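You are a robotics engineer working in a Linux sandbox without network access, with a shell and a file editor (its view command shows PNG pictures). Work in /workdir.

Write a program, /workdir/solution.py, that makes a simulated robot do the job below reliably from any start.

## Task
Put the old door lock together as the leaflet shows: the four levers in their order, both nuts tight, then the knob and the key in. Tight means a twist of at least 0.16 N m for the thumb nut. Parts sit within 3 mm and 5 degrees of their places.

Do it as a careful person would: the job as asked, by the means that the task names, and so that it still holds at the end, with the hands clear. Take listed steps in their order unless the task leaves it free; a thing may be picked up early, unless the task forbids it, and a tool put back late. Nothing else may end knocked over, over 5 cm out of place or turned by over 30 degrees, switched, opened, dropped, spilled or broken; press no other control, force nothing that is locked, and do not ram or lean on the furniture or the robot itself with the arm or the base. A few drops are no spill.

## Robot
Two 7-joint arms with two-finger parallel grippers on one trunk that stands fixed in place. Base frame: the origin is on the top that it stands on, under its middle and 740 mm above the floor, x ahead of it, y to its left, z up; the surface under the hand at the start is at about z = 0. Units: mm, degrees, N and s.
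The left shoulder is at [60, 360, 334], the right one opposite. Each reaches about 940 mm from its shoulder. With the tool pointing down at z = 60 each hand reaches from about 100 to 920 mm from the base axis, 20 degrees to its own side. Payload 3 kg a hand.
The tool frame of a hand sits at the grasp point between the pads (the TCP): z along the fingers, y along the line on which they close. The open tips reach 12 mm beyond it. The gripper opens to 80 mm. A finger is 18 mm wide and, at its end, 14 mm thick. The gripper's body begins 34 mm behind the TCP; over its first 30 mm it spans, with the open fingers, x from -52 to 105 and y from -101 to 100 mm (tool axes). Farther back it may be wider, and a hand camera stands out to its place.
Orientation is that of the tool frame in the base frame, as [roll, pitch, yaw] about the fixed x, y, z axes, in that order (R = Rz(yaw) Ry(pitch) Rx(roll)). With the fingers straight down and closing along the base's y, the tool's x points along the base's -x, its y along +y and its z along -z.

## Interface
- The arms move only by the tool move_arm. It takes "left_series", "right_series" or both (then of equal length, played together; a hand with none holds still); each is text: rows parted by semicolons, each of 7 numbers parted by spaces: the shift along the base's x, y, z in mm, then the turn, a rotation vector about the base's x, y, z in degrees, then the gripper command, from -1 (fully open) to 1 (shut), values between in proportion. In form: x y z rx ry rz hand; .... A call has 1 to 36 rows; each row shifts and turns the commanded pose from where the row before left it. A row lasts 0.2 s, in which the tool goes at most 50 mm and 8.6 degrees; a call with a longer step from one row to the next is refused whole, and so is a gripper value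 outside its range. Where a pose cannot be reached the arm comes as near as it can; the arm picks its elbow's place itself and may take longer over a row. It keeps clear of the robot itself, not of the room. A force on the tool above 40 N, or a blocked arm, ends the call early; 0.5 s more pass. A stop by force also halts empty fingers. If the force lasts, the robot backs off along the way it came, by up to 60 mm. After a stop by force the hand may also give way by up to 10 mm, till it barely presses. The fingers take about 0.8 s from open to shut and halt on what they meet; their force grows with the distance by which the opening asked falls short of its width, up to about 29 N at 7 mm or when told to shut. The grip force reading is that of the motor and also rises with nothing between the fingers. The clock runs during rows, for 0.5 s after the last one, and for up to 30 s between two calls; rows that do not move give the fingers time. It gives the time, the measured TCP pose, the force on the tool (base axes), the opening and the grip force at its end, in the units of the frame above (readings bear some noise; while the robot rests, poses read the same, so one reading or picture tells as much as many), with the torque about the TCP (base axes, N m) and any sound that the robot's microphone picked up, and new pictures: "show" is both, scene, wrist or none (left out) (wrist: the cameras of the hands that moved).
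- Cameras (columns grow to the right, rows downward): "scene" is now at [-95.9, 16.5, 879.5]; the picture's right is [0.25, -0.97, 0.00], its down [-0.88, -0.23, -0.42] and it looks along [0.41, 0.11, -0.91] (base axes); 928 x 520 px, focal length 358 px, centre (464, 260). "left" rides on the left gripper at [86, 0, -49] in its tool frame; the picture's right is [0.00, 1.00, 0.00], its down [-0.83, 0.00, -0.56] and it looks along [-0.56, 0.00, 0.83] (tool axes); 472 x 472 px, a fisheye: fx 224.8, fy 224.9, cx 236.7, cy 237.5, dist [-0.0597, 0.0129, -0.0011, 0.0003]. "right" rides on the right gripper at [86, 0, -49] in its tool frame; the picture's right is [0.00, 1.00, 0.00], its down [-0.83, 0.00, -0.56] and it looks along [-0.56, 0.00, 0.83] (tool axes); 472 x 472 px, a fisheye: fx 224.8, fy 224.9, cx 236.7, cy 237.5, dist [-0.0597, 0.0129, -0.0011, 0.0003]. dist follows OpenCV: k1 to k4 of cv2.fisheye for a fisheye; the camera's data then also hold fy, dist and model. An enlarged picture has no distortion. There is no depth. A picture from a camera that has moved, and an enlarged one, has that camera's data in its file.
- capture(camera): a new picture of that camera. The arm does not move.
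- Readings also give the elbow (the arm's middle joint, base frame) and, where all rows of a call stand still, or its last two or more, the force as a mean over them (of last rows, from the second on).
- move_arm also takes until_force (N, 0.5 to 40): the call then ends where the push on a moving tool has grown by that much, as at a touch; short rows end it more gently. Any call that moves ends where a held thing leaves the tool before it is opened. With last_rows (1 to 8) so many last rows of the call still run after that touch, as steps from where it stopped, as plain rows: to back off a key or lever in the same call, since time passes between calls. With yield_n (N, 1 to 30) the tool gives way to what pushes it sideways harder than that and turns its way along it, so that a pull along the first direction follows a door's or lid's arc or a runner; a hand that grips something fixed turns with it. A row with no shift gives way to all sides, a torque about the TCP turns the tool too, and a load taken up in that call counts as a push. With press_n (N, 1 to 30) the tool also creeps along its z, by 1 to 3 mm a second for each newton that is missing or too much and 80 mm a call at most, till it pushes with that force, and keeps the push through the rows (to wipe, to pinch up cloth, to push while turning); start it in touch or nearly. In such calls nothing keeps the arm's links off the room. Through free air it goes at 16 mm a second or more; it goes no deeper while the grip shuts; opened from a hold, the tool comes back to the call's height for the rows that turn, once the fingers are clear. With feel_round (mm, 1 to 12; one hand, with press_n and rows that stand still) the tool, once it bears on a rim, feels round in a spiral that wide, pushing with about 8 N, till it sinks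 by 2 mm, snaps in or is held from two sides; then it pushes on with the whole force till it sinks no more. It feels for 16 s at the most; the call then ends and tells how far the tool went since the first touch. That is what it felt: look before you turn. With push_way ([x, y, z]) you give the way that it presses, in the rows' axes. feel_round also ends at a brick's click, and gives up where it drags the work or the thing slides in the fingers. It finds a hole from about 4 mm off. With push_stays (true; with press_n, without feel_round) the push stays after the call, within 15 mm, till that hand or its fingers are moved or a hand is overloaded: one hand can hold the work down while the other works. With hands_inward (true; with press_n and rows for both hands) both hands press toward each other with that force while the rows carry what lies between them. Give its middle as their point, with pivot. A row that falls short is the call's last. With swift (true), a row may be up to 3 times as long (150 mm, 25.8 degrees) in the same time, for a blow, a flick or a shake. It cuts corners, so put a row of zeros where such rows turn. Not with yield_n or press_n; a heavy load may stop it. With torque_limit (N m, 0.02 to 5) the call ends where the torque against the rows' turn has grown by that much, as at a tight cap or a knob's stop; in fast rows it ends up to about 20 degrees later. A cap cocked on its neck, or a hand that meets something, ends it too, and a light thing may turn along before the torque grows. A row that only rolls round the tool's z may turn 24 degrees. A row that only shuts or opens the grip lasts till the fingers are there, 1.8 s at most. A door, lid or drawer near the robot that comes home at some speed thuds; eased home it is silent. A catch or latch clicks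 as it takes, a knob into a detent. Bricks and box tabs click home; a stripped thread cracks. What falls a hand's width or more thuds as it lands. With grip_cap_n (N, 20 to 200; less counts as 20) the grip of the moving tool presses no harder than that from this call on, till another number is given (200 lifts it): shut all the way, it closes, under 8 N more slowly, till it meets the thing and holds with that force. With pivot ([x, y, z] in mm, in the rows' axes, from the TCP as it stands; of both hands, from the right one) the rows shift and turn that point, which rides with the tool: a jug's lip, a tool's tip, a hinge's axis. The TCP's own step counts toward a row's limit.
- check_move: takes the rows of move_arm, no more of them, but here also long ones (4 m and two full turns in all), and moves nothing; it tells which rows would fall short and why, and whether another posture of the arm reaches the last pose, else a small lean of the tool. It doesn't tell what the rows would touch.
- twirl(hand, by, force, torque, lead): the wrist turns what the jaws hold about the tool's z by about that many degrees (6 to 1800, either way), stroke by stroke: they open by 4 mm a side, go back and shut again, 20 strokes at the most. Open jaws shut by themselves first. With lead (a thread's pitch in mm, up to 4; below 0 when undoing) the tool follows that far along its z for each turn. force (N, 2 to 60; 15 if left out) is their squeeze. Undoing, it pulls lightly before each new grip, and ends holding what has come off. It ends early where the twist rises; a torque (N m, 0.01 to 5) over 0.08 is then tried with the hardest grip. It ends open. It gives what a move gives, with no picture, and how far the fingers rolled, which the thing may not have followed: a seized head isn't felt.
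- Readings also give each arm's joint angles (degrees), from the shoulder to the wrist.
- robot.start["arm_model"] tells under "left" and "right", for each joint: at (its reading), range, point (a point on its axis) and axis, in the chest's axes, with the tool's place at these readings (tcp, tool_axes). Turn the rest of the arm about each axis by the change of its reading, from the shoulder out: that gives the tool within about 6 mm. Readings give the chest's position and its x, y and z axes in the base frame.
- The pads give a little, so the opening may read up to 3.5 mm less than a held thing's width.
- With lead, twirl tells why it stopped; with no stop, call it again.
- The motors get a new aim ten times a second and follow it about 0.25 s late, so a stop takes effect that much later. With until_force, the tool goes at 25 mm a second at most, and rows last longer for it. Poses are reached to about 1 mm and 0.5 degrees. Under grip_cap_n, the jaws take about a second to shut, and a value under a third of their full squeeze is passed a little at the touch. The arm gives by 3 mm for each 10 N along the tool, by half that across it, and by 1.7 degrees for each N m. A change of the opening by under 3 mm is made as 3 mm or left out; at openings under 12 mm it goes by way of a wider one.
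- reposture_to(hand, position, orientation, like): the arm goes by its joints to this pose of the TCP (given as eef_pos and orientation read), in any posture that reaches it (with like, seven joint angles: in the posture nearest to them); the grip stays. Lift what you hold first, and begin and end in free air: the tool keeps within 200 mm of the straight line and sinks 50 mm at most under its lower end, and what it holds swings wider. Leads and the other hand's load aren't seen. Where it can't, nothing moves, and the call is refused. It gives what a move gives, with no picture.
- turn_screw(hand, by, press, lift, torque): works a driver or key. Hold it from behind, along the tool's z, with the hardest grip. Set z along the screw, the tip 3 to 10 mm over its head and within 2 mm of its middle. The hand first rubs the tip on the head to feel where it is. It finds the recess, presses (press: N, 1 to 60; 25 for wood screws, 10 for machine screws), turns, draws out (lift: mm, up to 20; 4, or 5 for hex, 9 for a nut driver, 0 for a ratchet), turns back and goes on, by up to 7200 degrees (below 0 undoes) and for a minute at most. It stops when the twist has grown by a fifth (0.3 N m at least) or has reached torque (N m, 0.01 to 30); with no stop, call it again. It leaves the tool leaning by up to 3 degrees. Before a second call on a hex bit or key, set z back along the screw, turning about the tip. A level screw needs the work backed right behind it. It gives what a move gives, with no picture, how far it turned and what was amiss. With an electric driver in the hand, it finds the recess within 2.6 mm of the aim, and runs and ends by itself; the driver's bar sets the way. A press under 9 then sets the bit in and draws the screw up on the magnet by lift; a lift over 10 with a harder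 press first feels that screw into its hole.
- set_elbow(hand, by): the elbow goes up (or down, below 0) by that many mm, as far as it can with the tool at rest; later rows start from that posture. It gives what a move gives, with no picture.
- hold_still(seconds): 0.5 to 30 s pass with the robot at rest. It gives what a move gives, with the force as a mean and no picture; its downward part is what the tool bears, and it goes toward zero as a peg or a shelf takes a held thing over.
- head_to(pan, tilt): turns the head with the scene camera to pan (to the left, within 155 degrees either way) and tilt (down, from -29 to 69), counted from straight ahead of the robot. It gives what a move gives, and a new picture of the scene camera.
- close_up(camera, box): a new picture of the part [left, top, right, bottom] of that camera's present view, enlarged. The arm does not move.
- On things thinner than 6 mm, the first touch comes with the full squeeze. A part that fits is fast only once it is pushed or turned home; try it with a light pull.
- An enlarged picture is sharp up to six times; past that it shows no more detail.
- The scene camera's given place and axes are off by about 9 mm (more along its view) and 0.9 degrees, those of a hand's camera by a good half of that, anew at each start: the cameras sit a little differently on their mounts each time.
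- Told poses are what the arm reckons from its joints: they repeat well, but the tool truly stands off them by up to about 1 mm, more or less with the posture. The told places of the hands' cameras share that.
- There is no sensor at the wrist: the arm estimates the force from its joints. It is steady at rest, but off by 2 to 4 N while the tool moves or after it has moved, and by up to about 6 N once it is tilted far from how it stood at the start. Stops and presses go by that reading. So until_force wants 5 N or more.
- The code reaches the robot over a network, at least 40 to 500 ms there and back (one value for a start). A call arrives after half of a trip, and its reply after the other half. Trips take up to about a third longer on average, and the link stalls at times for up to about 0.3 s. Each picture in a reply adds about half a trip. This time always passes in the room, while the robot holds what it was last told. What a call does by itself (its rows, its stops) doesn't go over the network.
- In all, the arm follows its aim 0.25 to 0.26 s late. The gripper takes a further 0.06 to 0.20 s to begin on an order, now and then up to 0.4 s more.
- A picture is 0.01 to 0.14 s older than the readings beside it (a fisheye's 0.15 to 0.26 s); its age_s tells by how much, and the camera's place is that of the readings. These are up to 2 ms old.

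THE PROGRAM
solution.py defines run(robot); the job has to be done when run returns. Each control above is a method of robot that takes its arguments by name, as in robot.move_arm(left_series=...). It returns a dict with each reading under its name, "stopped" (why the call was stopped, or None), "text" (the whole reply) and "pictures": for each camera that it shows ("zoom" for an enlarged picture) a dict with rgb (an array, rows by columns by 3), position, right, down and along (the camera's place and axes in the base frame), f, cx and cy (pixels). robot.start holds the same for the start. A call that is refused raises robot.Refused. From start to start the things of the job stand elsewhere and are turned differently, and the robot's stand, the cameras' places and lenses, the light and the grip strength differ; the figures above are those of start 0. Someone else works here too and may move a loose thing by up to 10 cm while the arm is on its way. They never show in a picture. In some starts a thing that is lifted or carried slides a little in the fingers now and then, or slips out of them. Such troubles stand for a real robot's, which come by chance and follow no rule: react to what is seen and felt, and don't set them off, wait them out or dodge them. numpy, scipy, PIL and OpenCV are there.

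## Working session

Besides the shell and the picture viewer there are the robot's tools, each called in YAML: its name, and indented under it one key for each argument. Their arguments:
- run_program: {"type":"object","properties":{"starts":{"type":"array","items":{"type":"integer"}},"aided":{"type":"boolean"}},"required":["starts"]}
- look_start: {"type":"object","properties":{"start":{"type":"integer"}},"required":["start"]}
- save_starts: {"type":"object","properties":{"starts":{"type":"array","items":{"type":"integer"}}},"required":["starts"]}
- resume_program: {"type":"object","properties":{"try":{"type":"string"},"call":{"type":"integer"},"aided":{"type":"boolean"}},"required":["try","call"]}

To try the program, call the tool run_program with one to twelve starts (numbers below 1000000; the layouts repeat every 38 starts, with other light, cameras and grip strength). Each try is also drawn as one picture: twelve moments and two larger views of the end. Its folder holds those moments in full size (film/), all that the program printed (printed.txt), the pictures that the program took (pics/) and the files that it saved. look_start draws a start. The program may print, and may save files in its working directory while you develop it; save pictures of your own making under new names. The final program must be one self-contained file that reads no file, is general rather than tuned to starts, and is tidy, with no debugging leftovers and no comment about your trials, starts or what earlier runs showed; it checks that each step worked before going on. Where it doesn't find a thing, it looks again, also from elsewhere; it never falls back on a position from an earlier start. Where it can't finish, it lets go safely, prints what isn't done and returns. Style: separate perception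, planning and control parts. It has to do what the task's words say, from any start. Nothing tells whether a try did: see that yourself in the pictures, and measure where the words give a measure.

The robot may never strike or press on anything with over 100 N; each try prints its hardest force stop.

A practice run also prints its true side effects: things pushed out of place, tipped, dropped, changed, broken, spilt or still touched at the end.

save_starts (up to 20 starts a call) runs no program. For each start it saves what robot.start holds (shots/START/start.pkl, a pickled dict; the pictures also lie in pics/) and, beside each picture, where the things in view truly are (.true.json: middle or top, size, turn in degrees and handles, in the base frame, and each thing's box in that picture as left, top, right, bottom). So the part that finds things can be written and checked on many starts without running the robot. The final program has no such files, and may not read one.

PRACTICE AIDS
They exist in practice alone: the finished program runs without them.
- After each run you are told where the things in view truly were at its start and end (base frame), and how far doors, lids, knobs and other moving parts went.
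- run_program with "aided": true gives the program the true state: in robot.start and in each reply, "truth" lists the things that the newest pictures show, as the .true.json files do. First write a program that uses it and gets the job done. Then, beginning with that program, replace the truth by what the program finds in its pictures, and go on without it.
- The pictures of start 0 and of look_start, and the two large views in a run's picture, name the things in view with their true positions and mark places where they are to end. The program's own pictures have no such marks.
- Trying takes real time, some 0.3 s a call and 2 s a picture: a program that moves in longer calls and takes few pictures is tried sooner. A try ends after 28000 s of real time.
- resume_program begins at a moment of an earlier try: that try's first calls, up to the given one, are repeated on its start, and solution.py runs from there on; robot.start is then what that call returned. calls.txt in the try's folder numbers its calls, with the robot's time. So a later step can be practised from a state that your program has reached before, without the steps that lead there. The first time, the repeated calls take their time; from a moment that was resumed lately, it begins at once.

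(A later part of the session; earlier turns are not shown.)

```bash
cd /workdir && sed -n 283,335p src/g_job.py; cat src/f_ctl.py; cat fin.py
```

```text
    def set_down(self, hand, depth):
        """Lowers a held thing till it touches something, lets go and draws back."""
        touched = self.body.feel_to(hand, shift(z=-depth) @ self.body.tool(hand), 1.5, 5)
        log('set down', touched, self.body.loads[hand][0].pose)  #dev
        self.release(hand, TABLE_SPARE).inspected = False
        self.body.rise(hand, STANDOFF)

    def recover(self):
        """Frees the hands after something went wrong: what they hold is laid down, and they draw back."""
        for hand in HANDS:
            with contextlib.suppress(Trouble):
                if hand not in self.body.loads and self.body.commands[hand] == 1:
                    self.body.set_opening(hand, max(self.body.gaps.get(hand, 0) + 4, 12))
                if self.body.tool(hand)[2, 3] < 110:
                    self.draw_back(hand, min(120 - self.body.tool(hand)[2, 3], STANDOFF))
                elif len(self.body.loads) == 1 and hand not in self.body.loads:
                    self.body.glide(hand, self.body.tool(hand) @ shift(z=-30))
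        for _, hand in itertools.product(range(3), HANDS):
            if hand in self.body.loads:
                with contextlib.suppress(Trouble):
                    self.lay_down(self.planner.plan(self.body.loads[hand][0], [self.hold(hand)], least=-2).hold)

    def retire(self):
        """Leaves the hands empty and clear; what cannot be laid down is let go as low as there is room."""
        self.recover()
        for hand in list(self.body.loads):
            with contextlib.suppress(Trouble):
                self.set_down(hand, self.planner.room_below(hand) + 8)
        for hand in HANDS * 2:
            self.lookout.park(hand)


# ---------------------------------------------------------------------------------------------
# The job
# ---------------------------------------------------------------------------------------------

# A step of the leaflet. seat: the part's pose on its base; entry: how high over the seat it first meets the lock;
# drop: how high over the seat it is let go; home: under which height it can no longer rest on anything else;
# focus: its points that have to meet the lock, the main one first.
Step = namedtuple('Step', 'name base seat entry drop home focus')

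STEPS = (
    Step('dead bolt', 'case', shift(-38, PIVOT[1], FLOOR), 18, 0, 4, [(38, 0, 0), (-40, 0, 0)]),
    *(Step(f'{material} lever', 'case', shift(-19, PIVOT[1], FLOOR + BOLT_PLATE + k * LEVER_PLATE),
           14.4 - k * LEVER_PLATE, max(5.8 - k * LEVER_PLATE, 3), max(9 - k * LEVER_PLATE, 4.8),
           [(19, 0, 0), (-20, 0, 0)])
      for k, (material, *_) in enumerate(LEVERS)),
    Step('follower', 'case', shift(*KNOB_WAY, FLOOR), 3.4, 0, 1.7, [(0, 0, 0), (0, 15, 10), (0, -15, 10)]),
    Step('latch', 'case', shift(-16.5, LATCH_WAY, FLOOR), 18, 0, 3, [(-20, 0, 0), (-60, 0, 0), (60, 0, 0)]),
    Step('cover', 'case', shift(z=RIM), STUD_TOP - RIM, 0, 1.6, [(0, 0, 0), *raised(np.array(STUDS), 0)]),
    *(Step(f'{which} nut', 'case', shift(*stud, COVER_TOP), STUD_TOP - COVER_TOP, 4.3, 7.3, [(0, 0, 0), (0, 0, 15)])
      for which, stud in zip(('first', 'second'), STUDS)),
# ---------------------------------------------------------------------------------------------
# Control
# ---------------------------------------------------------------------------------------------

class Slip(Trouble):
    def __init__(self, thing):
        super().__init__(f'the {thing.name} slipped out of the fingers')
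        thing.inspected, thing.fallen = False, True


class Body:
    """The robot: its readings, moves, grippers and hand cameras."""
    TOUCH, SMALL_TURN = 6.0, 15.0

    def __init__(self, robot):
        self.robot, self.state = robot, robot.start
        chest = posed(self.state['chest position'], self.state['chest axes'])
        self.arms = {hand: Arm(self.state['arm_model'][hand], chest) for hand in HANDS}
        self.cameras = {hand: Camera(hand, self.state['pictures'][hand], self.tool(hand)) for hand in HANDS}
        self.commands = dict.fromkeys(HANDS, -1.0)
        self.loads, self.gaps = {}, {}

    def tool(self, hand):
        pose = shift(*self.state[f'{hand}_eef_pos'])
        pose[:3, :3] = Rotation.from_euler('xyz', self.state[f'{hand}_orientation'], degrees=True).as_matrix()
        return pose

    def posture(self, hand):
        return np.array(self.state[f'{hand}_joint angles'], float)

    def opening(self, hand):
        return float(self.state[f'{hand}_finger_gap'])

    def call(self, control, **arguments):
        """Calls one of the robot's controls and keeps its readings."""
        try:
            reply = getattr(self.robot, control)(**arguments)
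        except self.robot.Refused as refusal:
            raise NoWay(f'{control} was refused: {refusal}') from None
        self.state = {**self.state, **reply}
        for hand, (thing, grip) in list(self.loads.items()):
            thing.pose = self.tool(hand) @ inverse(grip)
            if self.opening(hand) < max(min(self.gaps[hand] - 2.5, 0.75 * self.gaps[hand]), 0.5):
                del self.loads[hand]
                raise Slip(thing)
        return reply

    def bear(self, hand, thing):
        """Notes that a thing, as it is now, rides with a hand."""
        self.loads[hand] = thing, inverse(thing.pose) @ self.tool(hand)
        self.gaps[hand] = self.opening(hand)

    def rows(self, hand, steps, **options):
        """Plays rows of shift and turn; tells why they were stopped, if they were."""
        text = ';'.join(' '.join(f'{value:.3f}' for value in (*step, self.commands[hand])) for step in steps)
        return self.call('move_arm', **{f'{hand}_series': text}, **options)['stopped']

    def glide(self, hand, goal, pace=30.0, **options):
        """Moves the tool straight to a pose, by `pace` mm a row; tells why it was stopped, if it was."""
        step = step_between(self.tool(hand), goal)
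        if norm(step[3:]) > self.SMALL_TURN:
            raise NoWay(f'the {hand} hand would have to turn too far so near to things')
        count = int(np.clip(np.ceil(max(norm(step[:3]), 2 * norm(step[3:])) / pace), 1, 36))
        return self.rows(hand, [step / count] * count, **options)

    def feel_to(self, hand, goal, pace=4.5, force=TOUCH):
        """Moves slowly to a pose; tells whether something was touched on the way."""
        return bool(self.glide(hand, goal, pace, until_force=force))

    def feel_round(self, hand, width, force):
        """Searches in a spiral for the hole or pin that a held thing bears beside, and pushes it home."""
        self.rows(hand, [np.zeros(6)] * 3, press_n=force, feel_round=width, push_way=[0, 0, -1])

    def rise(self, hand, by):
        self.glide(hand, shift(z=by) @ self.tool(hand), 15)

    def settle(self, hand, goal, point, tolerance):
        """Corrects the tool till a point that rides with it is within the tolerance of where it should be."""
        for _ in range(6):
            tool = self.tool(hand)
            miss = carry(goal, point) - carry(tool, point)
            if norm(miss * [1, 1, 0.4]) < tolerance and turn_between(tool, goal) < 0.7:
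                break
            if turn_between(tool, goal) >= 0.7:
                self.glide(hand, goal, 3)
            else:
                self.glide(hand, shift(*miss) @ tool, 3)

    def swing(self, hand, tool, posture):
        """Moves an arm by its joints; where the robot refuses that, the tool goes the same way in rows."""
        try:
            stopped = self.call('reposture_to', hand=hand, position=tool[:3, 3].tolist(), orientation=angles_of(tool),
                                like=posture.tolist())['stopped']
        except NoWay:
            way = [self.tool(hand), *self.arms[hand].chain(np.linspace(self.posture(hand), posture, 31)[1:-1])[0], tool]
            stopped = self.rows(hand, [step_between(*pair) for pair in zip(way, way[1:])])
        if stopped or norm(self.tool(hand)[:3, 3] - tool[:3, 3]) > 8:
            raise NoWay(f'the {hand} arm did not get through')

    def set_opening(self, hand, opening):
        command = float(np.clip(1 - 2 * opening / FULL_OPENING, -1, 1))
        if command != self.commands[hand]:
            self.commands[hand] = command
            self.rows(hand, [np.zeros(6)])

    def twirl(self, hand, by, torque, lead):
        """Turns what is between the fingers; tells whether the twist rose to the torque. The fingers end open."""
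        self.loads.pop(hand, None)
        stopped = self.call('twirl', hand=hand, by=by, torque=torque, lead=lead, force=25)['stopped']
        self.commands[hand] = 1 - 2 * self.opening(hand) / FULL_OPENING
        log('twirl', by, torque, stopped, self.state.get('fingers rolled'), self.tool(hand))  #dev
        return 'torque' in (stopped or '')

    def look(self, hand, points, margin):
        """An enlarged picture of some points."""
        camera, tool = self.cameras[hand], self.tool(hand)
        reply = self.call('close_up', camera=hand, box=camera.box(tool, np.atleast_2d(points), margin))
        return View(reply['pictures']['zoom'], camera, tool, self.opening(hand))


# fin.py RUNGLOB: last known truth of each part against its seat (case frame)
import sys,glob,pickle,numpy as np
SEAT={'dead bolt':(-38,-22,24),'brass lock':(-19,-22,20),'steel lock':(-19,-22,23),'copper lock':(-19,-22,25),'black lock':(-19,-22,28),'latch':(-16.5,24.1,22),'follower':(40,0,27),'cover':(0,0,43),'door knob':(40,0,53),'door key':(-28,5,54)}
for run in sorted(r for g in sys.argv[1:] for r in glob.glob('runs/'+g+'*')):
    last={}
    for f in sorted(glob.glob(run+'/v/*.pkl'))[-60:]:
        for t in pickle.load(open(f,'rb'))['truth'] or []: last[t['name']+('%d'%(t['centre'][0]>last.get('lock case',{'centre':[0]})['centre'][0]-10) if 'nut' in t['name'] else '')]=t
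    if 'lock case' not in last: continue
    c=last['lock case']; a=np.radians(c['yaw']); R=np.array([[np.cos(a),np.sin(a)],[-np.sin(a),np.cos(a)]]); out=[]
    for k,s in SEAT.items():
        t=[t for n,t in last.items() if k in n]
        if not t: out.append(k[:4]+'?'); continue
        t=t[0]; d=np.r_[R@(np.array(t['centre'][:2])-c['centre'][:2]),t['centre'][2]]-s
        y=(t['yaw']-c['yaw']+45)%90-45
        out.append('%s %.0f/%d/%d%s'%(k.split()[-1][:3] if 'door' in k else k[:3],np.linalg.norm(d),y,t['tilt'],'!' if np.linalg.norm(d)>2.4 or abs(y)>3 or t['tilt']>3 else ''))
    print(run[5:],' '.join(out),[t['centre'][2] for n,t in last.items() if 'nut' in n])
```

```bash
cd /workdir && cat src/d2_scene.py
```

```text
SURE, SEEN, LIKELY = 0.7, 0.5, 0.35
# Till the table is seen, the hands keep to this rectangle (x0, x1, y0, y1).
NEAR_SPACE = (-100, 670, -400, 400)
# The levers in the leaflet's order: material, where the gate is cut, and where the lever belongs on the board.
LEVERS = (('brass', -20, -75), ('steel', -18, 25), ('copper', -16, -125), ('black', -14, -25))


def area_round(point, reach):
    return point[0] - reach, point[0] + reach, point[1] - reach, point[1] + reach


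def best_of(found):
    return max(found, key=lambda item: item[0], default=(0.0, None))


class Scene:
    """The things on the table, in the order in which they are looked for, and where they are."""

    def __init__(self, shoulders):
        nut = nut_kind()
        kinds = {'robot': trunk_kind(shoulders), 'leaflet': leaflet_kind(), 'case': case_kind(), 'jig': jig_kind(),
                 'cover': cover_kind(), 'knob': knob_kind(), 'dead bolt': dead_bolt_kind(), 'latch': latch_kind(),
                 **{f'{material} lever': lever_kind(material, gate) for material, gate, _ in LEVERS},
                 'board': board_kind(), 'follower': follower_kind(), 'first nut': nut, 'second nut': nut,
                 'key block': key_block_kind(), 'key': key_kind()}
        self.things = {name: Thing(name, kind) for name, kind in kinds.items()}
        self['robot'].pose = np.eye(4)
        self.lock = [self['case'], self['jig']]
        self.socket = socket_shape()
        self.table = NEAR_SPACE
        self.cluttered = np.zeros((0, 3))

    def __getitem__(self, name):
        return self.things[name]

    def others(self, *without):
        return [thing for thing in self.things.values() if thing.pose is not None and thing not in without]

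    def missing(self):
        return [thing for thing in self.things.values() if thing.pose is None]

    @property
    def ceiling(self):
        """The height under which a hand may meet something that is not known."""
        return max([70] + [thing.shape.corners[:, 2].max() + 20 for thing in self.missing()])

    def put(self, thing, pose):
        """Notes where a thing is; all that belongs to the lock goes with any of its parts."""
        if thing in self.lock:
            for part in set(self.lock) - {thing}:
                part.pose = pose if part.pose is None else pose @ inverse(thing.pose) @ part.pose
        thing.pose = pose

    def end_table_behind_leaflet(self):
        """The leaflet stands at the back of the table, which bounds where the wall can be."""
        near, far, right, left = self.table
        self.table = near, np.clip(far, *self['leaflet'].pose[0, 3] + np.array([110, 235])), right, left

    def neighbours(self, thing, reach):
        """The loose things within reach of a thing, the nearest first."""
        tree = cKDTree(carry(thing.pose, thing.shape.cloud))
        gaps = {other: tree.query(carry(other.pose, thinned(other.shape.cloud, 400)))[0].min()
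                for other in self.others(thing, *self.lock) if other.kind.loose}
        return sorted((other for other in gaps if gaps[other] < reach), key=gaps.get)

    def burdens(self, thing):
        """The loose things that lie on a thing."""
        def over(upper, lower):
            above = carry(lower.pose, thinned(lower.shape.skin, 400))[:, None] + np.arange(3, 40, 2)[:, None] * Z
            return np.sum(upper.shape.distance(carry(inverse(upper.pose), above)).min(1) < 0)
        return [other for other in self.neighbours(thing, 25) if over(other, thing) > over(thing, other) + 1]

    def candidates(self, thing, views, area, any_way_up=False):
        """Poses that a thing may have according to the views, as (belief, pose): the usual ones first."""
        kind, others = thing.kind, self.others(thing, self['jig'] if thing is self['case'] else None)
        if thing is self['leaflet']:
            yield [find_leaflet(views[::max(len(views) // 4, 1)], area, others)]
            return
        if thing is self['board']:
            yield self.board_under_levers()
        if thing is self['key'] and self['key block'].pose is not None:
            steps = lattice(*[(-2, 0, 2)] * 3, [0], [0], (-10, 0, 10))
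            yield [best_fit(kind.shape, stand, views, others, stand, (2, 2, 2, 2, 2, 6), steps, 1.0)
                   for stand in self['key block'].pose @ np.array([yaw(0), yaw(180)]) @ KEY_IN_BLOCK]
        if thing is self['key'] and self['cover'] in self.lock:
            stand, leans = self['case'].pose @ shift(*KEY_WAY, FLOOR), range(-10, 11, 2)
            yield [best_fit(kind.shape, stand, views, others, stand @ shift(z=10), (2, 2, 2, 4, 4, 4),
                            lattice([0], [0], [0], leans, leans, [0]), 1.2)]
        yield search(kind, views, others, area, kind.rests[:1], 5)
        if len(kind.rests) > 1 or kind.leans:
            yield [(0.93 * score, pose) for score, pose in search(kind, views, others, area, kind.rests[1:] + kind.leans, 6)]
        if any_way_up or thing.fallen:
            yield [(0.93 * score, pose) for score, pose in search_fallen(kind, views, others, area)]

    def board_under_levers(self):
        """The board stands out little from the table; the levers tell its poses, as (belief, pose)."""
        levers = [(self[f'{material} lever'].middle[:2], x) for material, _, x in LEVERS
                  if self[f'{material} lever'].pose is not None]
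        found = []
        for (first, x0), (second, x1) in itertools.combinations(levers, 2):
            along = unit((second - first) / (x1 - x0))
            misses = np.array([norm(first + (x - x0) * along - place) for place, x in levers])
            found.append((soft_step(misses, 8, 0).sum() / 5,
                          shift(*first - x0 * along) @ yaw(np.degrees(np.arctan2(along[1], along[0])))))
        return found

    def refine(self, thing, views):
        """Fits a thing to close views of it, trying all ways in which it can lie there; gives the belief."""
        shape, span = thing.shape, (-6, -3, 0, 3, 6)
        found = [best_fit(shape, thing.pose, views, self.others(thing), shift(*thing.middle), thing.kind.slack,
                          lattice(span, span, span, [0], [0], span), 1.2)]
        for more in self.candidates(thing, views, area_round(thing.middle, shape.radius + 20)) if thing.kind.loose else ():
            found += more
        score = best_of(found)[0]
        log('refine', thing.name, score, best_of(found)[1], np.array(sorted(s for s, _ in found)[::-1][:6]))  #dev
        if score > SEEN:
            pose = max((pose for rival, pose in found if rival > score - 0.1),
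                       key=lambda pose: evidence(shape, pose, views, self.others(thing)))
            log('chosen', pose, evidence(shape, pose, views, self.others(thing)), evidence(shape, best_of(found)[1], views, self.others(thing))) if turn_between(pose, best_of(found)[1]) > 10 else None  #dev
            thing.pose = self.settled(thing, pose, views) if thing.kind.loose else pose
        return score

    def settled(self, thing, pose, views):
        """A pose that is nearly flat made quite flat, unless the views speak against it."""
        shape, others = thing.shape, self.others(thing)
        flat = thing.kind.rested(pose, 8)
        if flat is not pose:
            flat = fit(shape, flat, views, others, (3, 3, 0.02, 0.02, 0.02, 4), 2.0)
            log('flat?', belief(shape, flat, views, others), belief(shape, pose, views, others), flat)  #dev
            if belief(shape, flat, views, others) > belief(shape, pose, views, others) - 0.06:
                pose = flat
        return thing.kind.rested(pose)

    def track(self, thing, views, frame, slack, *rounds):
        """Fits a thing near where it is thought to be, in rounds (spans in the frame's axes, blur) that
        look ever wider till it is clearly seen. Gives the pose, or None."""
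        others, found = self.others(thing, self['jig'] if thing is self['case'] else None), []
        for spans, blur in rounds:
            steps = lattice(*[np.linspace(-span, span, 5) if span else [0] for span in spans])
            score, pose = best_fit(thing.shape, thing.pose, views, others, frame, slack, steps, blur)
            moved = norm(carry(pose, thing.shape.corners) - thing.corners).mean()
            found.append((score - 0.16 * soft_step(moved, 2, 10), pose))
            log('track', thing.name, found[-1][0], step_between(thing.pose @ shift(*thing.shape.middle), found[-1][1] @ shift(*thing.shape.middle)))  #dev
            if found[-1][0] > SURE:
                break
        score, pose = best_of(found)
        return pose if score > SEEN - 0.1 else None

    def lock_offset(self, views):
        """The move from where the lock is thought to be to where the views show it; none if they do not."""
        part = self['cover' if self['cover'] in self.lock else 'case']
        pose = self.track(part, views, shift(*part.middle), (2, 2, 1.2, 0.3, 0.3, 0.6),
                          ((2, 2, 0, 0, 0, 0), 0.6), ((8, 8, 0, 0, 0, 3), 1.8))
        return np.eye(4) if pose is None else pose @ inverse(part.pose)

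    def centred_follower(self):
        """The follower's pose if it stands just in the middle of the cover's hole."""
        hole = self['cover'].pose @ shift(*KNOB_WAY, FLOOR - RIM)
        return hole @ yaw(heading(inverse(hole) @ self['follower'].pose))

    def sight_follower(self, views):
        """Fits the follower to what shows of it in the cover's hole, which holds it to about its middle."""
        self['follower'].pose = fit(self.socket, self.centred_follower(), views, [self['knob']],
                                    (0.5, 0.5, 0.2, 0.1, 0.1, 3), 1.0)
        log('follower', inverse(self.centred_follower()) @ self['follower'].pose)  #dev

    def follower_is_askew(self, views):
        """Whether views from above show the follower's top off the middle of the cover's hole."""
        centred, span = self.centred_follower(), np.linspace(-5, 5, 11)
        top = centred @ shift(*self.socket.middle)
        score, pose = best_fit(self.socket, centred, views, [], top, (1, 1, 0.3, 2, 2, 5),
                               lattice(span, span, [0], [0], [0], range(-20, 21, 10)), 0.6)
        log('socket', score, step_between(top, pose @ shift(*self.socket.middle)), inverse(centred) @ pose)  #dev
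        if score > LIKELY:
            self['follower'].pose = centred @ yaw(heading(inverse(centred) @ pose))
        return score > LIKELY and norm(carry(pose, self.socket.middle) - top[:3, 3]) > 2

    def right_way_round(self, thing, pose, views):
        """Looks for the small parts that tell how the key and the knob are turned: the bit and the spindle."""
        if thing is self['key']:
            views = [view for view in views if abs(unit(view.eye - thing.middle) @ pose[:3, 1]) > 0.25]
            kept, turned = (evidence(KEY_BIT, pose @ yaw(angle), views, self.others(thing)) for angle in (0, 180))
            log('bit', kept, turned)  #dev
            return pose @ yaw(180) if turned > max(kept, 0) + 4 else pose
        if thing is self['knob']:
            head = Thing('head', Kind(Shape(thing.shape.solids[1:])))
            head.pose = pose
            fits = [fit(SPINDLE, pose @ yaw(angle), views, [head], (0.7, 0.7, 0.7, 0.3, 0.3, 8), 1.0, pose)
                    for angle in range(-40, 50, 10)]
            log('spindle', np.array([(heading(inverse(pose) @ f), belief(SPINDLE, f, views, [head])) for f in fits]).T)  #dev
            return best_of([(LIKELY, pose)] + [(belief(SPINDLE, fitted, views, [head]), fitted) for fitted in fits])[1]
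        return pose

    def calibrate(self, views, pad_views):
        """Corrects the cameras by views of the case from all sides and one each of its hand's shut pads."""
        case, cameras = self['case'], [view.camera for view in pad_views]
        for reach, blur in ((18, 1.8), (5, 0.8), (2.5, 0.5)):
            span = np.linspace(-reach, reach, 11)
            steps = lattice(span, span, span[2::3], [0], [0], span[4:7] / 2)
            fits = [(view, *best_fit(case.shape, case.pose, [view], [], shift(*case.middle),
                                     (6, 6, 6, 1.5, 1.5, 2), steps, blur)) for view in views]
            sightings = [(view, pose) for view, score, pose in fits if score > LIKELY + 0.1]
            if any(sum(view.camera is camera for view, _ in sightings) < 3 for camera in cameras):
                raise Trouble('the case is not seen well enough to correct the cameras')
            level = shift(*case.pose[:2, 3], JIG_HEIGHT) @ yaw(heading(case.pose))
            pads = [find_pads(view) if reach < 10 else None for view in pad_views]
            self.put(case, calibrate(cameras, sightings, level, pads))
        log('cal', np.array([score for _, score, _ in fits]), case.pose, *[c.correction for c in cameras])  #dev
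```

```bash
cd /workdir && cat src/c_parts.py
```

```text
FINGER_TIP = 12.0
FULL_OPENING = 80


def across_gripper(profile, half_width, count=2):
    """Points on a piece of the gripper whose outline, seen along the line of closing, is a profile of (x, z)."""
    return np.array([(x, y, z) for x, z in profile for y in np.linspace(-half_width, half_width, count)])


BODY_PROFILE = [(side * x, z) for side in (1, -1) for x, z in ((22, -34), (27, -46), (31, -100))]
BUMP_PROFILE = (-52, -46), (-52, -81), (-26, -46), (-26, -81)
CAMERA_PROFILE = (92, -50), (107, -69), (87, -83), (28, -97), (26, -86), (74, -62)
GRIPPER_BULK = np.concatenate([across_gripper(BODY_PROFILE, 101, 9), across_gripper(BUMP_PROFILE, 18, 3),
                               across_gripper(CAMERA_PROFILE, 21, 3)])
SHUT_PADS = Shape([block(-7.6, 9.8, -6.9, 6.9, -6.5, 8.4, 'black'), block(9.8, 10.2, -8.2, 8.2, -6.5, 8.4, 'black')],
                  spacing=0.8)


@functools.lru_cache(maxsize=None)
def gripper_shape(opening):
    """The gripper in its tool frame, without its camera."""
    solids = [Solid(across_gripper(BODY_PROFILE, 101), 'white'), Solid(across_gripper(BUMP_PROFILE, 18), 'black')]
    for side in (1, -1):
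        inner, outer, root = side * (opening / 2 + np.array([0.3, 15, 27]))
        solids.append(block(-9.3, 9.3, inner, outer, -6.5, FINGER_TIP, 'black'))
        solids.append(Solid(np.concatenate([raised(rectangle(-9.3, 9.3, inner, outer), -6.5),
                                            raised(rectangle(-11, 11, inner, root), -24),
                                            raised(rectangle(-11, 11, inner, root), -34)]), 'white'))
    return Shape(solids, spacing=12)


@functools.lru_cache(maxsize=None)
def gripper_points(opening):
    """Points all over the gripper and its camera."""
    return np.concatenate([thinned(gripper_shape(opening).points, 130), GRIPPER_BULK])


def gripper_clearance(tools, openings, points, stroke=0.0):
    """How near the gripper comes to the points at each tool pose, on its straight way there,
    and while each finger closes by a stroke."""
    x, y, z = np.moveaxis(carry(inverse(tools), points).astype(np.float32), -1, 0)
    beside = np.abs(y) - np.asarray(openings, np.float32)[..., None] / 2
    flare = np.clip(-6.5 - z, 0, 18)
    fingers = np.maximum.reduce([np.abs(x) - 9.3 - 0.1 * flare, -beside - stroke,
                                 beside - 14.7 - 0.65 * flare, z - FINGER_TIP])
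    body = np.maximum.reduce([np.abs(x) - 24 + np.clip(z + 34, -70, 0) / 10, np.abs(y) - 101, z + 34])
    bump = np.maximum.reduce([np.abs(x + 26) - 26, np.abs(y) - 18, z + 46])
    camera = np.maximum.reduce([np.abs(x - 66) - 41, np.abs(y) - 21, z + 50,
                                0.785 * x + 0.62 * z - 41.2, 0.872 * z - 0.489 * x + 88.6])
    return np.minimum(fingers, np.minimum.reduce([body, bump, camera]) - 3).min(-1, initial=50)


def bulk_height(tools):
    """How far the gripper can be lowered from each tool pose till its body or camera comes near the table."""
    return tools[..., 2, 3] + (tools[..., 2, :3] @ GRIPPER_BULK.T).min(-1) - 3


def gripper_height(tools, openings):
    """The same for the whole gripper, with its fingers."""
    up = tools[..., 2, :3]
    fingers = up[..., 2] * FINGER_TIP - 9 * np.abs(up[..., 0]) - np.abs(up[..., 1]) * (openings / 2 + 14.7)
    return np.minimum(tools[..., 2, 3] + fingers, bulk_height(tools))


# A place where a thing can be gripped: the pads close along `across` on a point, which lies an inset from
# their tips. It may slide by up to a vector; a round one can be gripped from every `turn` degrees.
Site = namedtuple('Site', 'point across width insets cost slide turn', defaults=(0.0, (0, 0, 0), 180))


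def pinch(site, turn, tilt, aside, inset):
    """The tool pose on a site, turned round it, tilted about the line of closing, and off the pads' middle."""
    along = -Z if abs(site.across[2]) < 0.5 else Y
    frame = shift(*site.point)
    frame[:3, :3] = np.column_stack([np.cross(site.across, along), site.across, along])
    return frame @ yaw(turn) @ pitch(tilt) @ shift(aside, 0, inset - FINGER_TIP)


def plain_pinches(site):
    """Grips (tool pose, width, cost) in even steps all round a site."""
    for turn, tilt in itertools.product(range(0, 360, site.turn), range(0, 360, 15)):
        for rank, inset in enumerate(site.insets):
            aside = 6 * np.clip(((tilt + 45) % 90 - 45) / 25, -1, 1) * (inset < 3)
            yield pinch(site, turn, tilt, aside, inset), site.width, site.cost + rank / 2 + abs(aside) / 12


def odd_pinches(site, choices):
    """Tool poses between those steps and nearer to the rim of the pads, and their costs.
    Each is chosen by five numbers between 0 and 1."""
    turn, tilt, aside, inset, slide = choices.T
    turn = 360 * turn if site.turn < 180 else 180 * np.round(turn)
    aside, inset = 13 * aside - 6.5, min(*site.insets, 2) + inset * (max(site.insets) + 1)
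    by = np.outer(2 * slide - 1, site.slide)
    return (shift(*by.T) @ pinch(site, turn, 360 * tilt, aside, inset),
            site.cost + norm(by) / 20 + 2 * soft_step(np.minimum(9 - np.abs(aside), inset), 5, 1))


def resting(shape, down):
    """The pose in which a shape lies on the plane z = 0, with one of its directions pointing down."""
    axis = np.cross(down, -Z)
    return grounded(shape, spin((unit(axis) if norm(axis) > 1e-6 else X) * np.degrees(np.arccos(-down[2]))))


def grounded(shape, pose):
    return shift(z=-carry(pose, shape.corners)[:, 2].min()) @ pose


class Kind:
    """A kind of thing: its shape, the poses that leave it the same (twins), the ways in which it can
    lie (rests, the usual one first; lies, the steady ones), how far it may be tipped and
    still falls back into the usual one (sway), its usual height and its sites."""

    def __init__(self, shape, twins=(), sides=(), leans=(), sway=0, height=0.0, sites=(), steady=slice(None)):
        self.shape, self.sway, self.height, self.sites, self.loose = shape, sway, height, sites, bool(sites)
        self.twins = np.array([np.eye(4), *twins])
        self.period = 360 // int(np.sum(lean(self.twins) < 1))
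        self.rests = [grounded(shape, np.eye(4))] + [resting(shape, down) for down in sides]
        self.lies = self.rests[steady]
        self.leans = [grounded(shape, pitch(angle)) for angle in leans]
        self.slack = (5, 5, 5, 12, 12, 10) if self.loose else (10, 10, 0.3, 0.1, 0.1, 5)

    def grips(self):
        return self.fitting(grip for site in self.sites for grip in plain_pinches(site))

    def tumbles(self):
        """Poses on the plane z = 0 with each side down in turn; of those that look the same, one."""
        downs = []
        for k in range(70):
            height, angle = (2 * k + 1) / 70 - 1, 2.4 * k
            down = np.array([np.cos(angle), np.sin(angle), 0]) * np.sqrt(1 - height ** 2) + height * Z
            if (len(self.rests) > 1 or self.leans or height < -0.6) and all(norm(self.twins[1:, :3, :3] @ down - other).min(initial=2) > 0.25 for other in downs):
                downs.append(down)
        return np.array([resting(self.shape, down) for down in downs])

    def fitting(self, grips):
        """Those of the grips in which the gripper is clear of the thing itself."""
        points = thinned(self.shape.cloud, 1500)
        return [(tool, width, cost) for tool, width, cost in grips if gripper_clearance(tool, width + 3, points) > 0.5]

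    def rested(self, pose, tolerance=2.0):
        """The pose made to lie flat on the table or at the usual height, if it all but does."""
        for rest, twin, height in itertools.product(self.rests, self.twins, (0, self.height)):
            flat = yaw(heading(pose @ inverse(rest @ twin))) @ shift(z=height) @ rest @ twin
            flat[:2, 3] += (carry(pose, self.shape.middle) - carry(flat, self.shape.middle))[:2]
            if norm(carry(flat, self.shape.corners) - carry(pose, self.shape.corners)).max() < tolerance:
                return flat
        return pose


class Thing:
    """A thing on the table or in a hand; its pose is None while it is not known."""

    def __init__(self, name, kind):
        self.name, self.kind, self.shape = name, kind, kind.shape
        self.pose, self.inspected, self.fallen = None, False, False

    @property
    def middle(self):
        return carry(self.pose, self.shape.middle)

    @property
    def corners(self):
        return carry(self.pose, self.shape.corners)


# The lock, in the frame of its case: z = 0 is the case's underside and the bolts shoot toward -x.
FLOOR, RIM, COVER_TOP, STUD_TOP = 4.0, 22.0, 25.0, 37.0
PIVOT, KEY_WAY, KNOB_WAY, STUDS = (0, -22), (-28, 5), (40, 0), ((-58, 5.5), (56, -34))
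LATCH_WAY = 28.1
BOLT_PLATE, LEVER_PLATE = 3.0, 2.5
JIG_HEIGHT = 12.0
THREAD_PITCH = 1.0


def pin(x, y, radius, z0, z1, material='steel'):
    return lathed(x, y, [(radius, z0), (radius, z1 - 1.1), (radius - 1.1, z1)], material, 16)


def case_kind():
    walls = [(-75, 75, -52.5, -49), (-75, 75, 49, 52.5), (71.5, 75, -49, 49),
             (-75, -71.5, -49, -36), (-75, -71.5, -8, 19), (-75, -71.5, 37, 49)]
    solids = [block(-75, 75, -52.5, 52.5, 0, FLOOR, 'iron')] + [block(*wall, 0, RIM, 'iron') for wall in walls]
    solids += [prism(circle(*KNOB_WAY, 12.2), FLOOR, 7.4, 'iron'), prism(circle(*KEY_WAY, 6.6), FLOOR, 9.3, 'brass'),
               pin(*PIVOT, 3, FLOOR, 21.4), pin(16, 20.9, 2.5, FLOOR, 15.1), pin(16, 35.3, 2.5, FLOOR, 15.1)]
    for x, y in STUDS:
        solids += [prism(circle(x, y, 4, 16), FLOOR, RIM, 'iron'), pin(x, y, 2.55, RIM, STUD_TOP)]
    holes = [(circle(*KNOB_WAY, 10), 7.4, 1), (circle(*KEY_WAY, 4.7), 9.3, 1)]
    return Kind(Shape(solids, holes), height=JIG_HEIGHT)


def jig_kind():
    solids = [block(-99.4, 99.4, -76.8, 76.8, -JIG_HEIGHT, 0, 'wood')]
    for side in (1, -1):
        solids.append(block(-50, 50, side * 53.8, side * 66.4, 0, 9, 'wood'))
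        solids += [block(end * 76, end * 89, side * 40.3, side * 66.3, 0, 9, 'wood') for end in (1, -1)]
    return Kind(Shape(solids, spacing=3))


def dead_bolt_kind():
    shape = Shape([block(-50, -14, -13, 13, 0, 11.3, 'brass'), block(-14, 50, -13, 13, 0, 2.9, 'brass'),
                   pin(2, 0, 2.5, 2.9, 16.3)], [(rectangle(33, 42.9, -3.5, 3.5), 2.9, 1),
                                                (rectangle(33, 42.9, -3.5, 3.5), 0, -1)], 1.5)
    sites = [Site((2, 0, 10.5), Y, 5, (6,)), Site((2, 0, 11), Y, 5, (5,), 2, turn=45),
             Site((2, 0, 14), Y, 5, (2.2,), 4, turn=45),
             Site((-23, 0, 5.7), Y, 26, (4, 1.5), 0.2, (6, 0, 2)), Site((-40, 0, 5.7), Y, 26, (4, 1.5), 1, (7, 0, -2)),
             Site((-47.5, 0, 8.6), Y, 26, (2.2,), 3), Site((-32, 0, 7), X, 36, (4,), 2, (0, 9, 0)),
             Site((-26, 0, 5.65), Z, 11.3, (9,), 0.5, (9, 0, 0))]
    return Kind(shape, sides=(Y, -Y, Z), sites=sites, leans=(-20, -10, 10, 20), sway=15)


def lever_kind(material, gate):
    half = [(-23.3, 3.3), (gate - 1.9, 3.3), (gate - 1.9, 5.7), (gate + 1.9, 5.7), (gate + 1.9, 3.3), (-10.6, 3.3)]
    window = [(x, -y) for x, y in half] + half[::-1]
    holes = [(outline, z, facing) for outline in (window, circle(19, 0, 3.45, 16))
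             for z, facing in ((LEVER_PLATE, 1), (0, -1))]
    shape = Shape([prism(rounded(-29, 29, -10, 10, 5.4), 0, LEVER_PLATE, material)], holes, 1.5)
    sites = [Site((x, 0, LEVER_PLATE / 2), Y, 20, insets, cost + abs(x - 3) / 10, (abs(x) / 1.5, 0, 0))
             for x in (0, 3, 6.5, -5, 13, -13) for insets, cost in (((4, 2.9), 0), ((0.6,), 5))]
    sites.append(Site((0, 0, LEVER_PLATE / 2), X, 58, (2.9, 0.6), 6))
    sites += [Site((0, y, LEVER_PLATE / 2), Z, LEVER_PLATE, (2.5,), 6, (22, 0, 0)) for y in (7.5, -7.5)]
    return Kind(shape, [shift(z=LEVER_PLATE) @ roll(180)], sites=sites, leans=(-15, 15), sway=45, height=15)


def follower_kind():
    square = rectangle(-4.13, 4.13, -4.13, 4.13)
    shape = Shape([lathed(0, 0, [(9.05, 0), (9.05, 18.8), (7.55, 20.3)], 'brass', 32),
                   block(-3.1, 3.1, -21.9, 21.9, 4.9, 9.7, 'brass')], [(square, 20.3, 1), (square, 0, -1)], 1.2)
    sites = [Site((0, 0, 12), X, 18.1, (6.5,), 0, (0, 0, 4)), Site((0, 0, 15), X, 18.1, (3.5,), 0.7, turn=30),
             Site((0, 0, 10.15), Z, 20.3, (6.5,), 1)]
    sites += [Site((0, 0, 7.3), yaw(angle)[:3, 1], 44, (3, 1.2), 2 + abs(angle) / 10) for angle in range(-16, 17, 4)]
    return Kind(shape, [yaw(180)], (X, Z), sway=15, sites=sites)


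def latch_kind():
    head = [(-71.5, -8), (-38.6, -8), (-38.6, 7.7), (-59.4, 7.7)]
    shape = Shape([prism(np.array(head), 0, 11.7, 'brass'), block(-38.6, 71.5, -3.75, 3.75, 0, 7.6, 'steel'),
                   block(64.3, 71.5, -15.7, -3.75, 0, 11.8, 'steel')], spacing=1.5)
    sites = [Site((x, 0, 3.8), across, 7.5, (2.5, 1), abs(x + 8) / 30, (9, 0, 0))
             for x in (-26, -12, 6, 18, 34, 50) for across in (Y, Z)]
    sites += [Site((-49, 0, 5.85), Y, 15.7, (4, 1.5), 1.5, (7, 0, 0)), Site((-50, 0, 5.85), Z, 11.7, (5,), 1.5),
              Site((67.9, -11, 7), X, 7.2, (4,), 4)]
    return Kind(shape, sides=(Y, -Y, Z), sites=sites, leans=(-9, 9))


def cover_kind():
    x, y = KEY_WAY
    keyhole = [*circle(x, y, 3.94, 12)[np.r_[8:12, 0:5]], (x - 3.3, y + 2.15), (x - 13.5, y + 2.15),
               (x - 13.5, y - 2.15), (x - 3.3, y - 2.15)]
    holes = [(circle(*KNOB_WAY, 9.6), 6.5, 1), (keyhole, 3, 1)] + [(circle(*at, 3.1, 12), 3, 1) for at in STUDS]
    shape = Shape([block(-75, 75, -52.5, 52.5, 0, 3, 'iron'), block(-6.8, 6.8, -28, 28, 3, 18, 'iron'),
                   lathed(*KNOB_WAY, [(18.6, 3), (18.6, 5.5), (17.6, 6.5)], 'brass', 32)], holes)
    return Kind(shape, sites=[Site((0, 0, 13), X, 13.6, (5, 2.5), 0, (0, 22, 0)), Site((0, 0, 13), Y, 56, (5, 2.5), 2)])


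def nut_kind():
    holes = [(circle(0, 0, 2.85, 16), 15, 1), (circle(0, 0, 3.6, 16), 0, -1)]
    shape = Shape([prism(circle(0, 0, 12.3, 32), 4, 15, 'brass'), prism(circle(0, 0, 7), 0, 4, 'brass')], holes, 1.2)
    return Kind(shape, [yaw(angle) for angle in range(30, 360, 30)], (X, Z), sway=15,
                sites=[Site((0, 0, 9.5), X, 24.6, (4.3,), 0, (0, 0, 3.5), 30), Site((0, 0, 5.5), X, 24.6, (4,), 4, turn=90)])


SPINDLE = Shape([block(-3.7, 3.7, -3.7, 3.7, 0, 19, 'mirror')], spacing=0.6)


def knob_kind():
    angles = np.radians(np.arange(-75, 76, 15))
    head = np.column_stack([24.5 * np.cos(angles) ** 0.78,
                            52.05 + 12.7 * np.sign(angles) * np.abs(np.sin(angles)) ** 0.78])
    shape = Shape([*SPINDLE.solids,
                   lathed(0, 0, [(11.85, 19), (11.85, 22.2), (8.9, 27.7)], 'brass'),
                   prism(circle(0, 0, 8.9), 27.7, 45, 'brass'), lathed(0, 0, head, 'white', 32)], spacing=1.5)
    return Kind(shape, [yaw(90), yaw(180), yaw(270)], (unit(np.array([1, 0, -0.42])), Z),
                sites=[Site((0, 0, 52), X, 49, (8,), turn=15)])


KEY_IN_BLOCK = shift(48, 0, 5)
KEY_BIT = Shape([block(-12.5, -3, -1.3, 1.3, 5, 19.5, 'mirror')], spacing=1.0)


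def key_kind():
    angles = np.linspace(0, 2 * np.pi, 15)[:, None]
    outward, sideways = circle(10.45, 0, 2.72, 6).T
    ring = np.stack([outward * np.cos(angles), sideways + 0 * angles, 62.5 + outward * np.sin(angles)], -1)
    solids = [prism(circle(0, 0, 3.2, 16), 0, 51, 'mirror'), *KEY_BIT.solids]
    solids += [Solid(ring[k:k + 2].reshape(-1, 3), 'mirror') for k in range(len(ring) - 1)]
    sites = [Site((0, 0, 62.5), Y, 4.7, (8, 4)), Site((0, 0, 62.5), X, 26, (6, 1.5), 3),
             Site((0, 0, 62.5), Z, 26, (1.5,), 5, turn=60),
             Site((0, 0, 30.5), X, 6.4, (2.2, 1.2), 2), Site((0, 0, 40), X, 6.4, (2.2, 1.2), 2.5),
             Site((0, 0, 35), X, 6.4, (1.2,), 5, (0, 0, 6), 90)]
    return Kind(Shape(solids, spacing=1.2), sides=(Y, -Y, -X), height=KEY_IN_BLOCK[2, 3], sites=sites,
                steady=slice(1, 3))


def socket_shape():
    """The follower's top, as it shows through the cover."""
    square = rectangle(-4.13, 4.13, -4.13, 4.13)
    return Shape([prism(circle(0, 0, 7.55), 20.2, 20.3, 'brass')], [(square, 20.3, 1)], 0.6)


def board_kind():
    rails = [block(-135, 135, y - 3, y + 3, 8, 15, 'wood') for y in (20, -20)]
    return Kind(Shape([block(-150, 150, -58, 62, 0, 8, 'wood')] + rails, spacing=3))


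def key_block_kind():
    return Kind(Shape([block(-80, 80, -30, 30, 0, 25, 'wood'), prism(circle(-40, 0, 5.3, 16), 24, 25.25, 'hole')]))


LEAFLET_FACE = shift(y=-96) @ roll(np.degrees(np.arctan2(265, 96 + 38)))


def leaflet_kind():
    """The tent that the leaflet forms, with a margin."""
    outline = (-104, 0), (102, 0), (32, 270), (44, 270)
    return Kind(Shape([Solid([(x, y, z) for x in (-218, 218) for y, z in outline], 'paper')], spacing=8))


def trunk_kind(shoulders):
    """The robot's own fixed parts: the feet of its arms and the mast of its head."""
    solids = [prism(circle(0, 0, 58), 0, 25, 'iron'),
              Solid(np.concatenate([raised(circle(0, 0, 34, 8), 0), raised(circle(-40, 0, 34, 8), 800)]), 'iron')]
    for x, y, z in shoulders:
        solids += [prism(np.concatenate([circle(x, y, 78), circle(x - 70, y, 85)]), 0, 140, 'white'),
                   prism(circle(x, y, 68), 140, z, 'white'),
                   lathed(x, y, [(70, z - 100), (120, z - 40), (120, z + 40), (70, z + 90)], 'white')]
    return Kind(Shape(solids, spacing=10))
```

```bash
cd /workdir && ls runs | tail -22; python3 fin.py 040 041 042 043 044 047; cat devtail.py
```

```text
040_start30
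040_start4
040_start5
040_start6
040_start9
041_start3
041_start30
041_start5
041_start6
041_start7
041_start8
042_start10
042_start11
042_start12
042_start13
042_start14
042_start15
043_start14
044_start14
045_start12
046_start12
047_start12
040_start30 dea 427/3/0! bra 302/30/0! ste 281/2/0! cop 413/0/0! bla 331/2/4! lat 337/-27/24! fol 258/-10/0! cov 195/7/0! kno 381/-42/0! key 353/-16/0! [8.0]
040_start4 dea 1/0/0 bra 1/-1/0 ste 1/-1/0 cop 1/-1/0 bla 1/-1/0 lat 1/0/0 fol 1/0/0 cov 1/0/0 kno 1/-1/0 key 178/0/90! [44.0, 45.0]
040_start5 dea 1/0/0 bra 0/1/0 ste 0/0/0 cop 1/0/0 bla 0/0/0 lat 287/-39/55! fol 0/-1/0 cov 258/-27/0! kno 160/-4/70! key 334/-15/0! [8.0, 8.0]
040_start6 dea 2/0/0 bra 1/-1/0 ste 1/-1/0 cop 21/0/118! bla 326/18/0! lat 499/23/5! fol 176/41/0! cov 292/28/0! kno 103/-45/0! key 336/-24/0! [8.0, 8.0]
040_start9 dea 1/0/0 bra 1/-1/0 ste 1/-1/0 cop 0/-1/0 bla 0/-1/0 lat 1/0/0 fol 1/2/0 cov 1/0/0 kno 1/2/0 key 17/-13/90! [45.0, 45.0]
041_start3 dea 1/0/0 bra 1/-1/0 ste 1/0/0 cop 1/0/0 bla 1/0/0 lat 2/-1/0 fol 1/-1/0 cov 1/0/0 kno 1/-1/0 key 1/-1/0 [45.0, 45.0]
041_start30 dea 1/0/0 bra 1/-2/0 ste 1/-1/0 cop 1/-1/0 bla 1/0/0 lat 2/0/0 fol 1/-1/0 cov 0/0/0 kno 1/-1/0 key 1/-1/0 [45.0, 45.0]
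041_start5 dea 0/0/0 bra 0/0/0 ste 0/0/0 cop 0/0/0 bla 0/0/0 lat 1/0/0 fol 1/1/0 cov 1/0/0 kno 2/0/0 key 1/0/0 [45.0, 45.0]
041_start6 dea 1/-1/0 bra 1/-1/0 ste 1/-1/0 cop 0/-1/0 bla 1/1/0 lat 1/0/0 fol 1/1/0 cov 1/0/0 kno 1/5/0! key 0/0/0 [45.0, 45.0]
041_start7 dea 1/0/0 bra 1/-1/0 ste 1/-1/0 cop 1/-2/0 bla 0/-1/0 lat 1/0/0 fol 1/3/0 cov 1/0/0 kno 1/3/0 key 1/0/0 [45.0, 45.0]
041_start8 dea 1/0/0 bra 0/0/0 ste 1/-1/0 cop 1/-1/0 bla 1/-1/0 lat 2/0/0 fol 1/2/0 cov 1/0/0 kno 2/2/0 key 1/-1/0 [45.0, 45.0]
042_start10 dea 1/0/0 bra 1/0/0 ste 1/0/0 cop 1/-1/0 bla 1/0/0 lat 1/0/0 fol 0/1/0 cov 1/0/0 kno 0/4/0! key 1/0/0 [45.0, 45.0]
042_start11 dea 1/0/0 bra 1/0/0 ste 1/0/0 cop 1/0/0 bla 1/0/0 lat 0/1/0 fol 1/-3/0 cov 1/1/0 kno 1/-5/0! key 0/1/0 [45.0, 45.0]
042_start12 dea 0/0/0 bra 1/2/0 ste 1/1/0 cop 1/2/0 bla 1/1/0 lat 2/0/0 fol 0/-8/0! cov 0/0/0 kno 1/-8/0! key 1/0/0 [45.0, 47.0]
042_start13 dea 1/0/0 bra 0/1/0 ste 1/0/0 cop 1/-1/0 bla 1/0/0 lat 1/0/0 fol 1/-4/0! cov 1/0/0 kno 1/-5/0! key 0/0/0 [45.0, 45.0]
042_start14 dea 1/0/0 bra 0/-1/0 ste 1/0/0 cop 0/0/0 bla 0/-1/0 lat 3/1/0! fol 1/1/0 cov 1/0/0 kno 2/1/0 key 236/-27/90! [44.0, 45.0]
042_start15 dea 0/0/0 bra 0/0/0 ste 1/0/0 cop 1/-1/0 bla 1/-1/0 lat 2/0/0 fol 1/-2/0 cov 0/0/0 kno 1/-5/0! key 1/0/0 [45.0, 45.0]
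043_start14 dea 1/0/0 bra 1/0/0 ste 1/-1/0 cop 1/-1/0 bla 1/-2/0 lat 3/0/0! fol 1/0/0 cov 1/0/0 kno 1/0/0 key 4/0/8! [45.0, 45.0]
044_start14 dea 1/-1/0 bra 1/-1/0 stee? copp? blac? lat 2/0/0 foll? cov 0/0/0 kno 0/0/0 key 1/1/0 [45.0, 45.0]
047_start12 dea 0/0/0 bra 0/2/0 ste 0/1/0 cop 0/1/0 bla 0/1/0 lat 1/-1/0 fol 1/-1/0 cov 1/0/0 kno 1/-2/0 key 1/0/0 [45.0, 45.0]


# ---- development only ----
import os as _os, pickle as _pickle, time as _time, warnings as _w
_w.filterwarnings('ignore', 'Gimbal')
np.set_printoptions(suppress=True, linewidth=220, precision=2)
_D = {'calls': 0, 'views': 0, 't0': _time.time()}
def _f(a):
    if isinstance(a, np.ndarray) and a.shape == (4, 4):
        e = Rotation.from_matrix(a[:3, :3]).as_euler('xyz', degrees=True)
        return '<%.1f %.1f %.1f | %.1f %.1f %.1f>' % (*a[:3, 3], *e)
    if isinstance(a, (float, np.floating)): return '%.2f' % a
    return str(a)
def log(*a):
    with open('log.txt', 'a') as f: f.write('[%d v%d %ds] ' % (_D['calls'], _D['views'], _time.time() - _D['t0']) + ' '.join(map(_f, a)) + '\n')
def watch(job):
    body, scene = job.body, job.scene
    _D.update(body=body, scene=scene, job=job); _os.makedirs('v', exist_ok=True)
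    _pickle.dump({k: v for k, v in body.robot.start.items() if k != 'truth'}, open('start.pkl', 'wb'))
def snapshot():
    b, s = _D['body'], _D['scene']
    return dict(poses={n: t.pose for n, t in s.things.items()}, corr={h: c.correction for h, c in b.cameras.items()}, lock=[t.name for t in s.lock],
                loads={h: (t.name, g) for h, (t, g) in b.loads.items()}, commands=dict(b.commands), calls=_D['calls'], gaps=dict(b.gaps),
                table=s.table, inspected={n: t.inspected for n, t in s.things.items()}, fallen=[n for n, t in s.things.items() if t.fallen], to_do=[t.name for t in _D['job'].to_do],
                state={k: v for k, v in b.state.items() if k not in ('pictures', 'truth', 'arm_model')})
def mark(name):
    _pickle.dump(snapshot(), open('state_%03d_%s.pkl' % (_D['calls'], name.replace(' ', '_')), 'wb')); import resource; log('=====', name, '(%d MB)' % (resource.getrusage(0).ru_maxrss / 1000))
_call = Body.call
def _logged_call(self, control, **arguments):
    if control != 'close_up' and _D.get('pending'):
        for k in _D.pop('pending'): _pickle.dump(snapshot(), open('v/%03d.after' % k, 'wb'))
    _D['calls'] += 1
    try: reply = _call(self, control, **arguments)
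    except Slip as e: log('SLIP', e, self.state['stopped']); raise
    except Trouble as e: log('REFUSED', e, str(arguments)[:400], self.state['left_joint angles'], self.state['right_joint angles']); _D['calls'] -= 1; raise
    if reply.get('stopped'): log('stopped', control, reply['stopped'])
    with open('replies.txt', 'a') as f: f.write('#%d %s %s\n%s\n' % (_D['calls'], control, str(arguments)[:300], reply['text'][:2500].split('truth')[0]))
    if control == 'close_up':
        p = dict(reply['pictures']['zoom']); cv2.imwrite('v/%03d.png' % _D['views'], np.asarray(p.pop('rgb'))[..., ::-1])
        h = arguments['camera']
        _pickle.dump(dict(pic=p, hand=h, tool=self.tool(h), opening=self.opening(h), before=snapshot(), truth=reply.get('truth')), open('v/%03d.pkl' % _D['views'], 'wb'))
        _D.setdefault('pending', []).append(_D['views']); _D['views'] += 1
    return reply
Body.call = _logged_call
_run = run
def _unplain(o):
    if isinstance(o, dict): return np.array(o['__a']) if '__a' in o else {k: _unplain(v) for k, v in o.items()}
    return [_unplain(v) for v in o] if isinstance(o, list) else o
def _resumed(robot):
    import base64
    st, start = _unplain(_pickle.loads(base64.b64decode(_SAVED)))
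    class R:
        def __getattr__(self, k): return start if k == 'start' else getattr(robot, k)
    job = Job(R()); b, s = job.body, job.scene
    b.state = {**b.state, **st['state'], **robot.start}
    for n, p in st['poses'].items(): s[n].pose = p; s[n].inspected = st['inspected'][n]; s[n].fallen = n in st.get('fallen', ())
    for h, c in st['corr'].items(): b.cameras[h].correction = c
    s.lock = [s[n] for n in st['lock']]; s.table = st['table']
    b.loads = {h: (s[n], g) for h, (n, g) in st['loads'].items()}; b.commands = st['commands']; b.gaps = st['gaps']
    job.to_do = [t for t in STEPS if t.name in st['to_do']]; _D['calls'] = st['calls']
    job.lookout.explore = lambda: None
    return job
def run(robot):
    try:
        if '_SAVED' in globals(): globals().get('experiment', Job.run)(_resumed(robot))
        else: _run(robot)
    except Exception:
        import traceback; log(traceback.format_exc()); print(traceback.format_exc()[-700:])
    mark('end')
```

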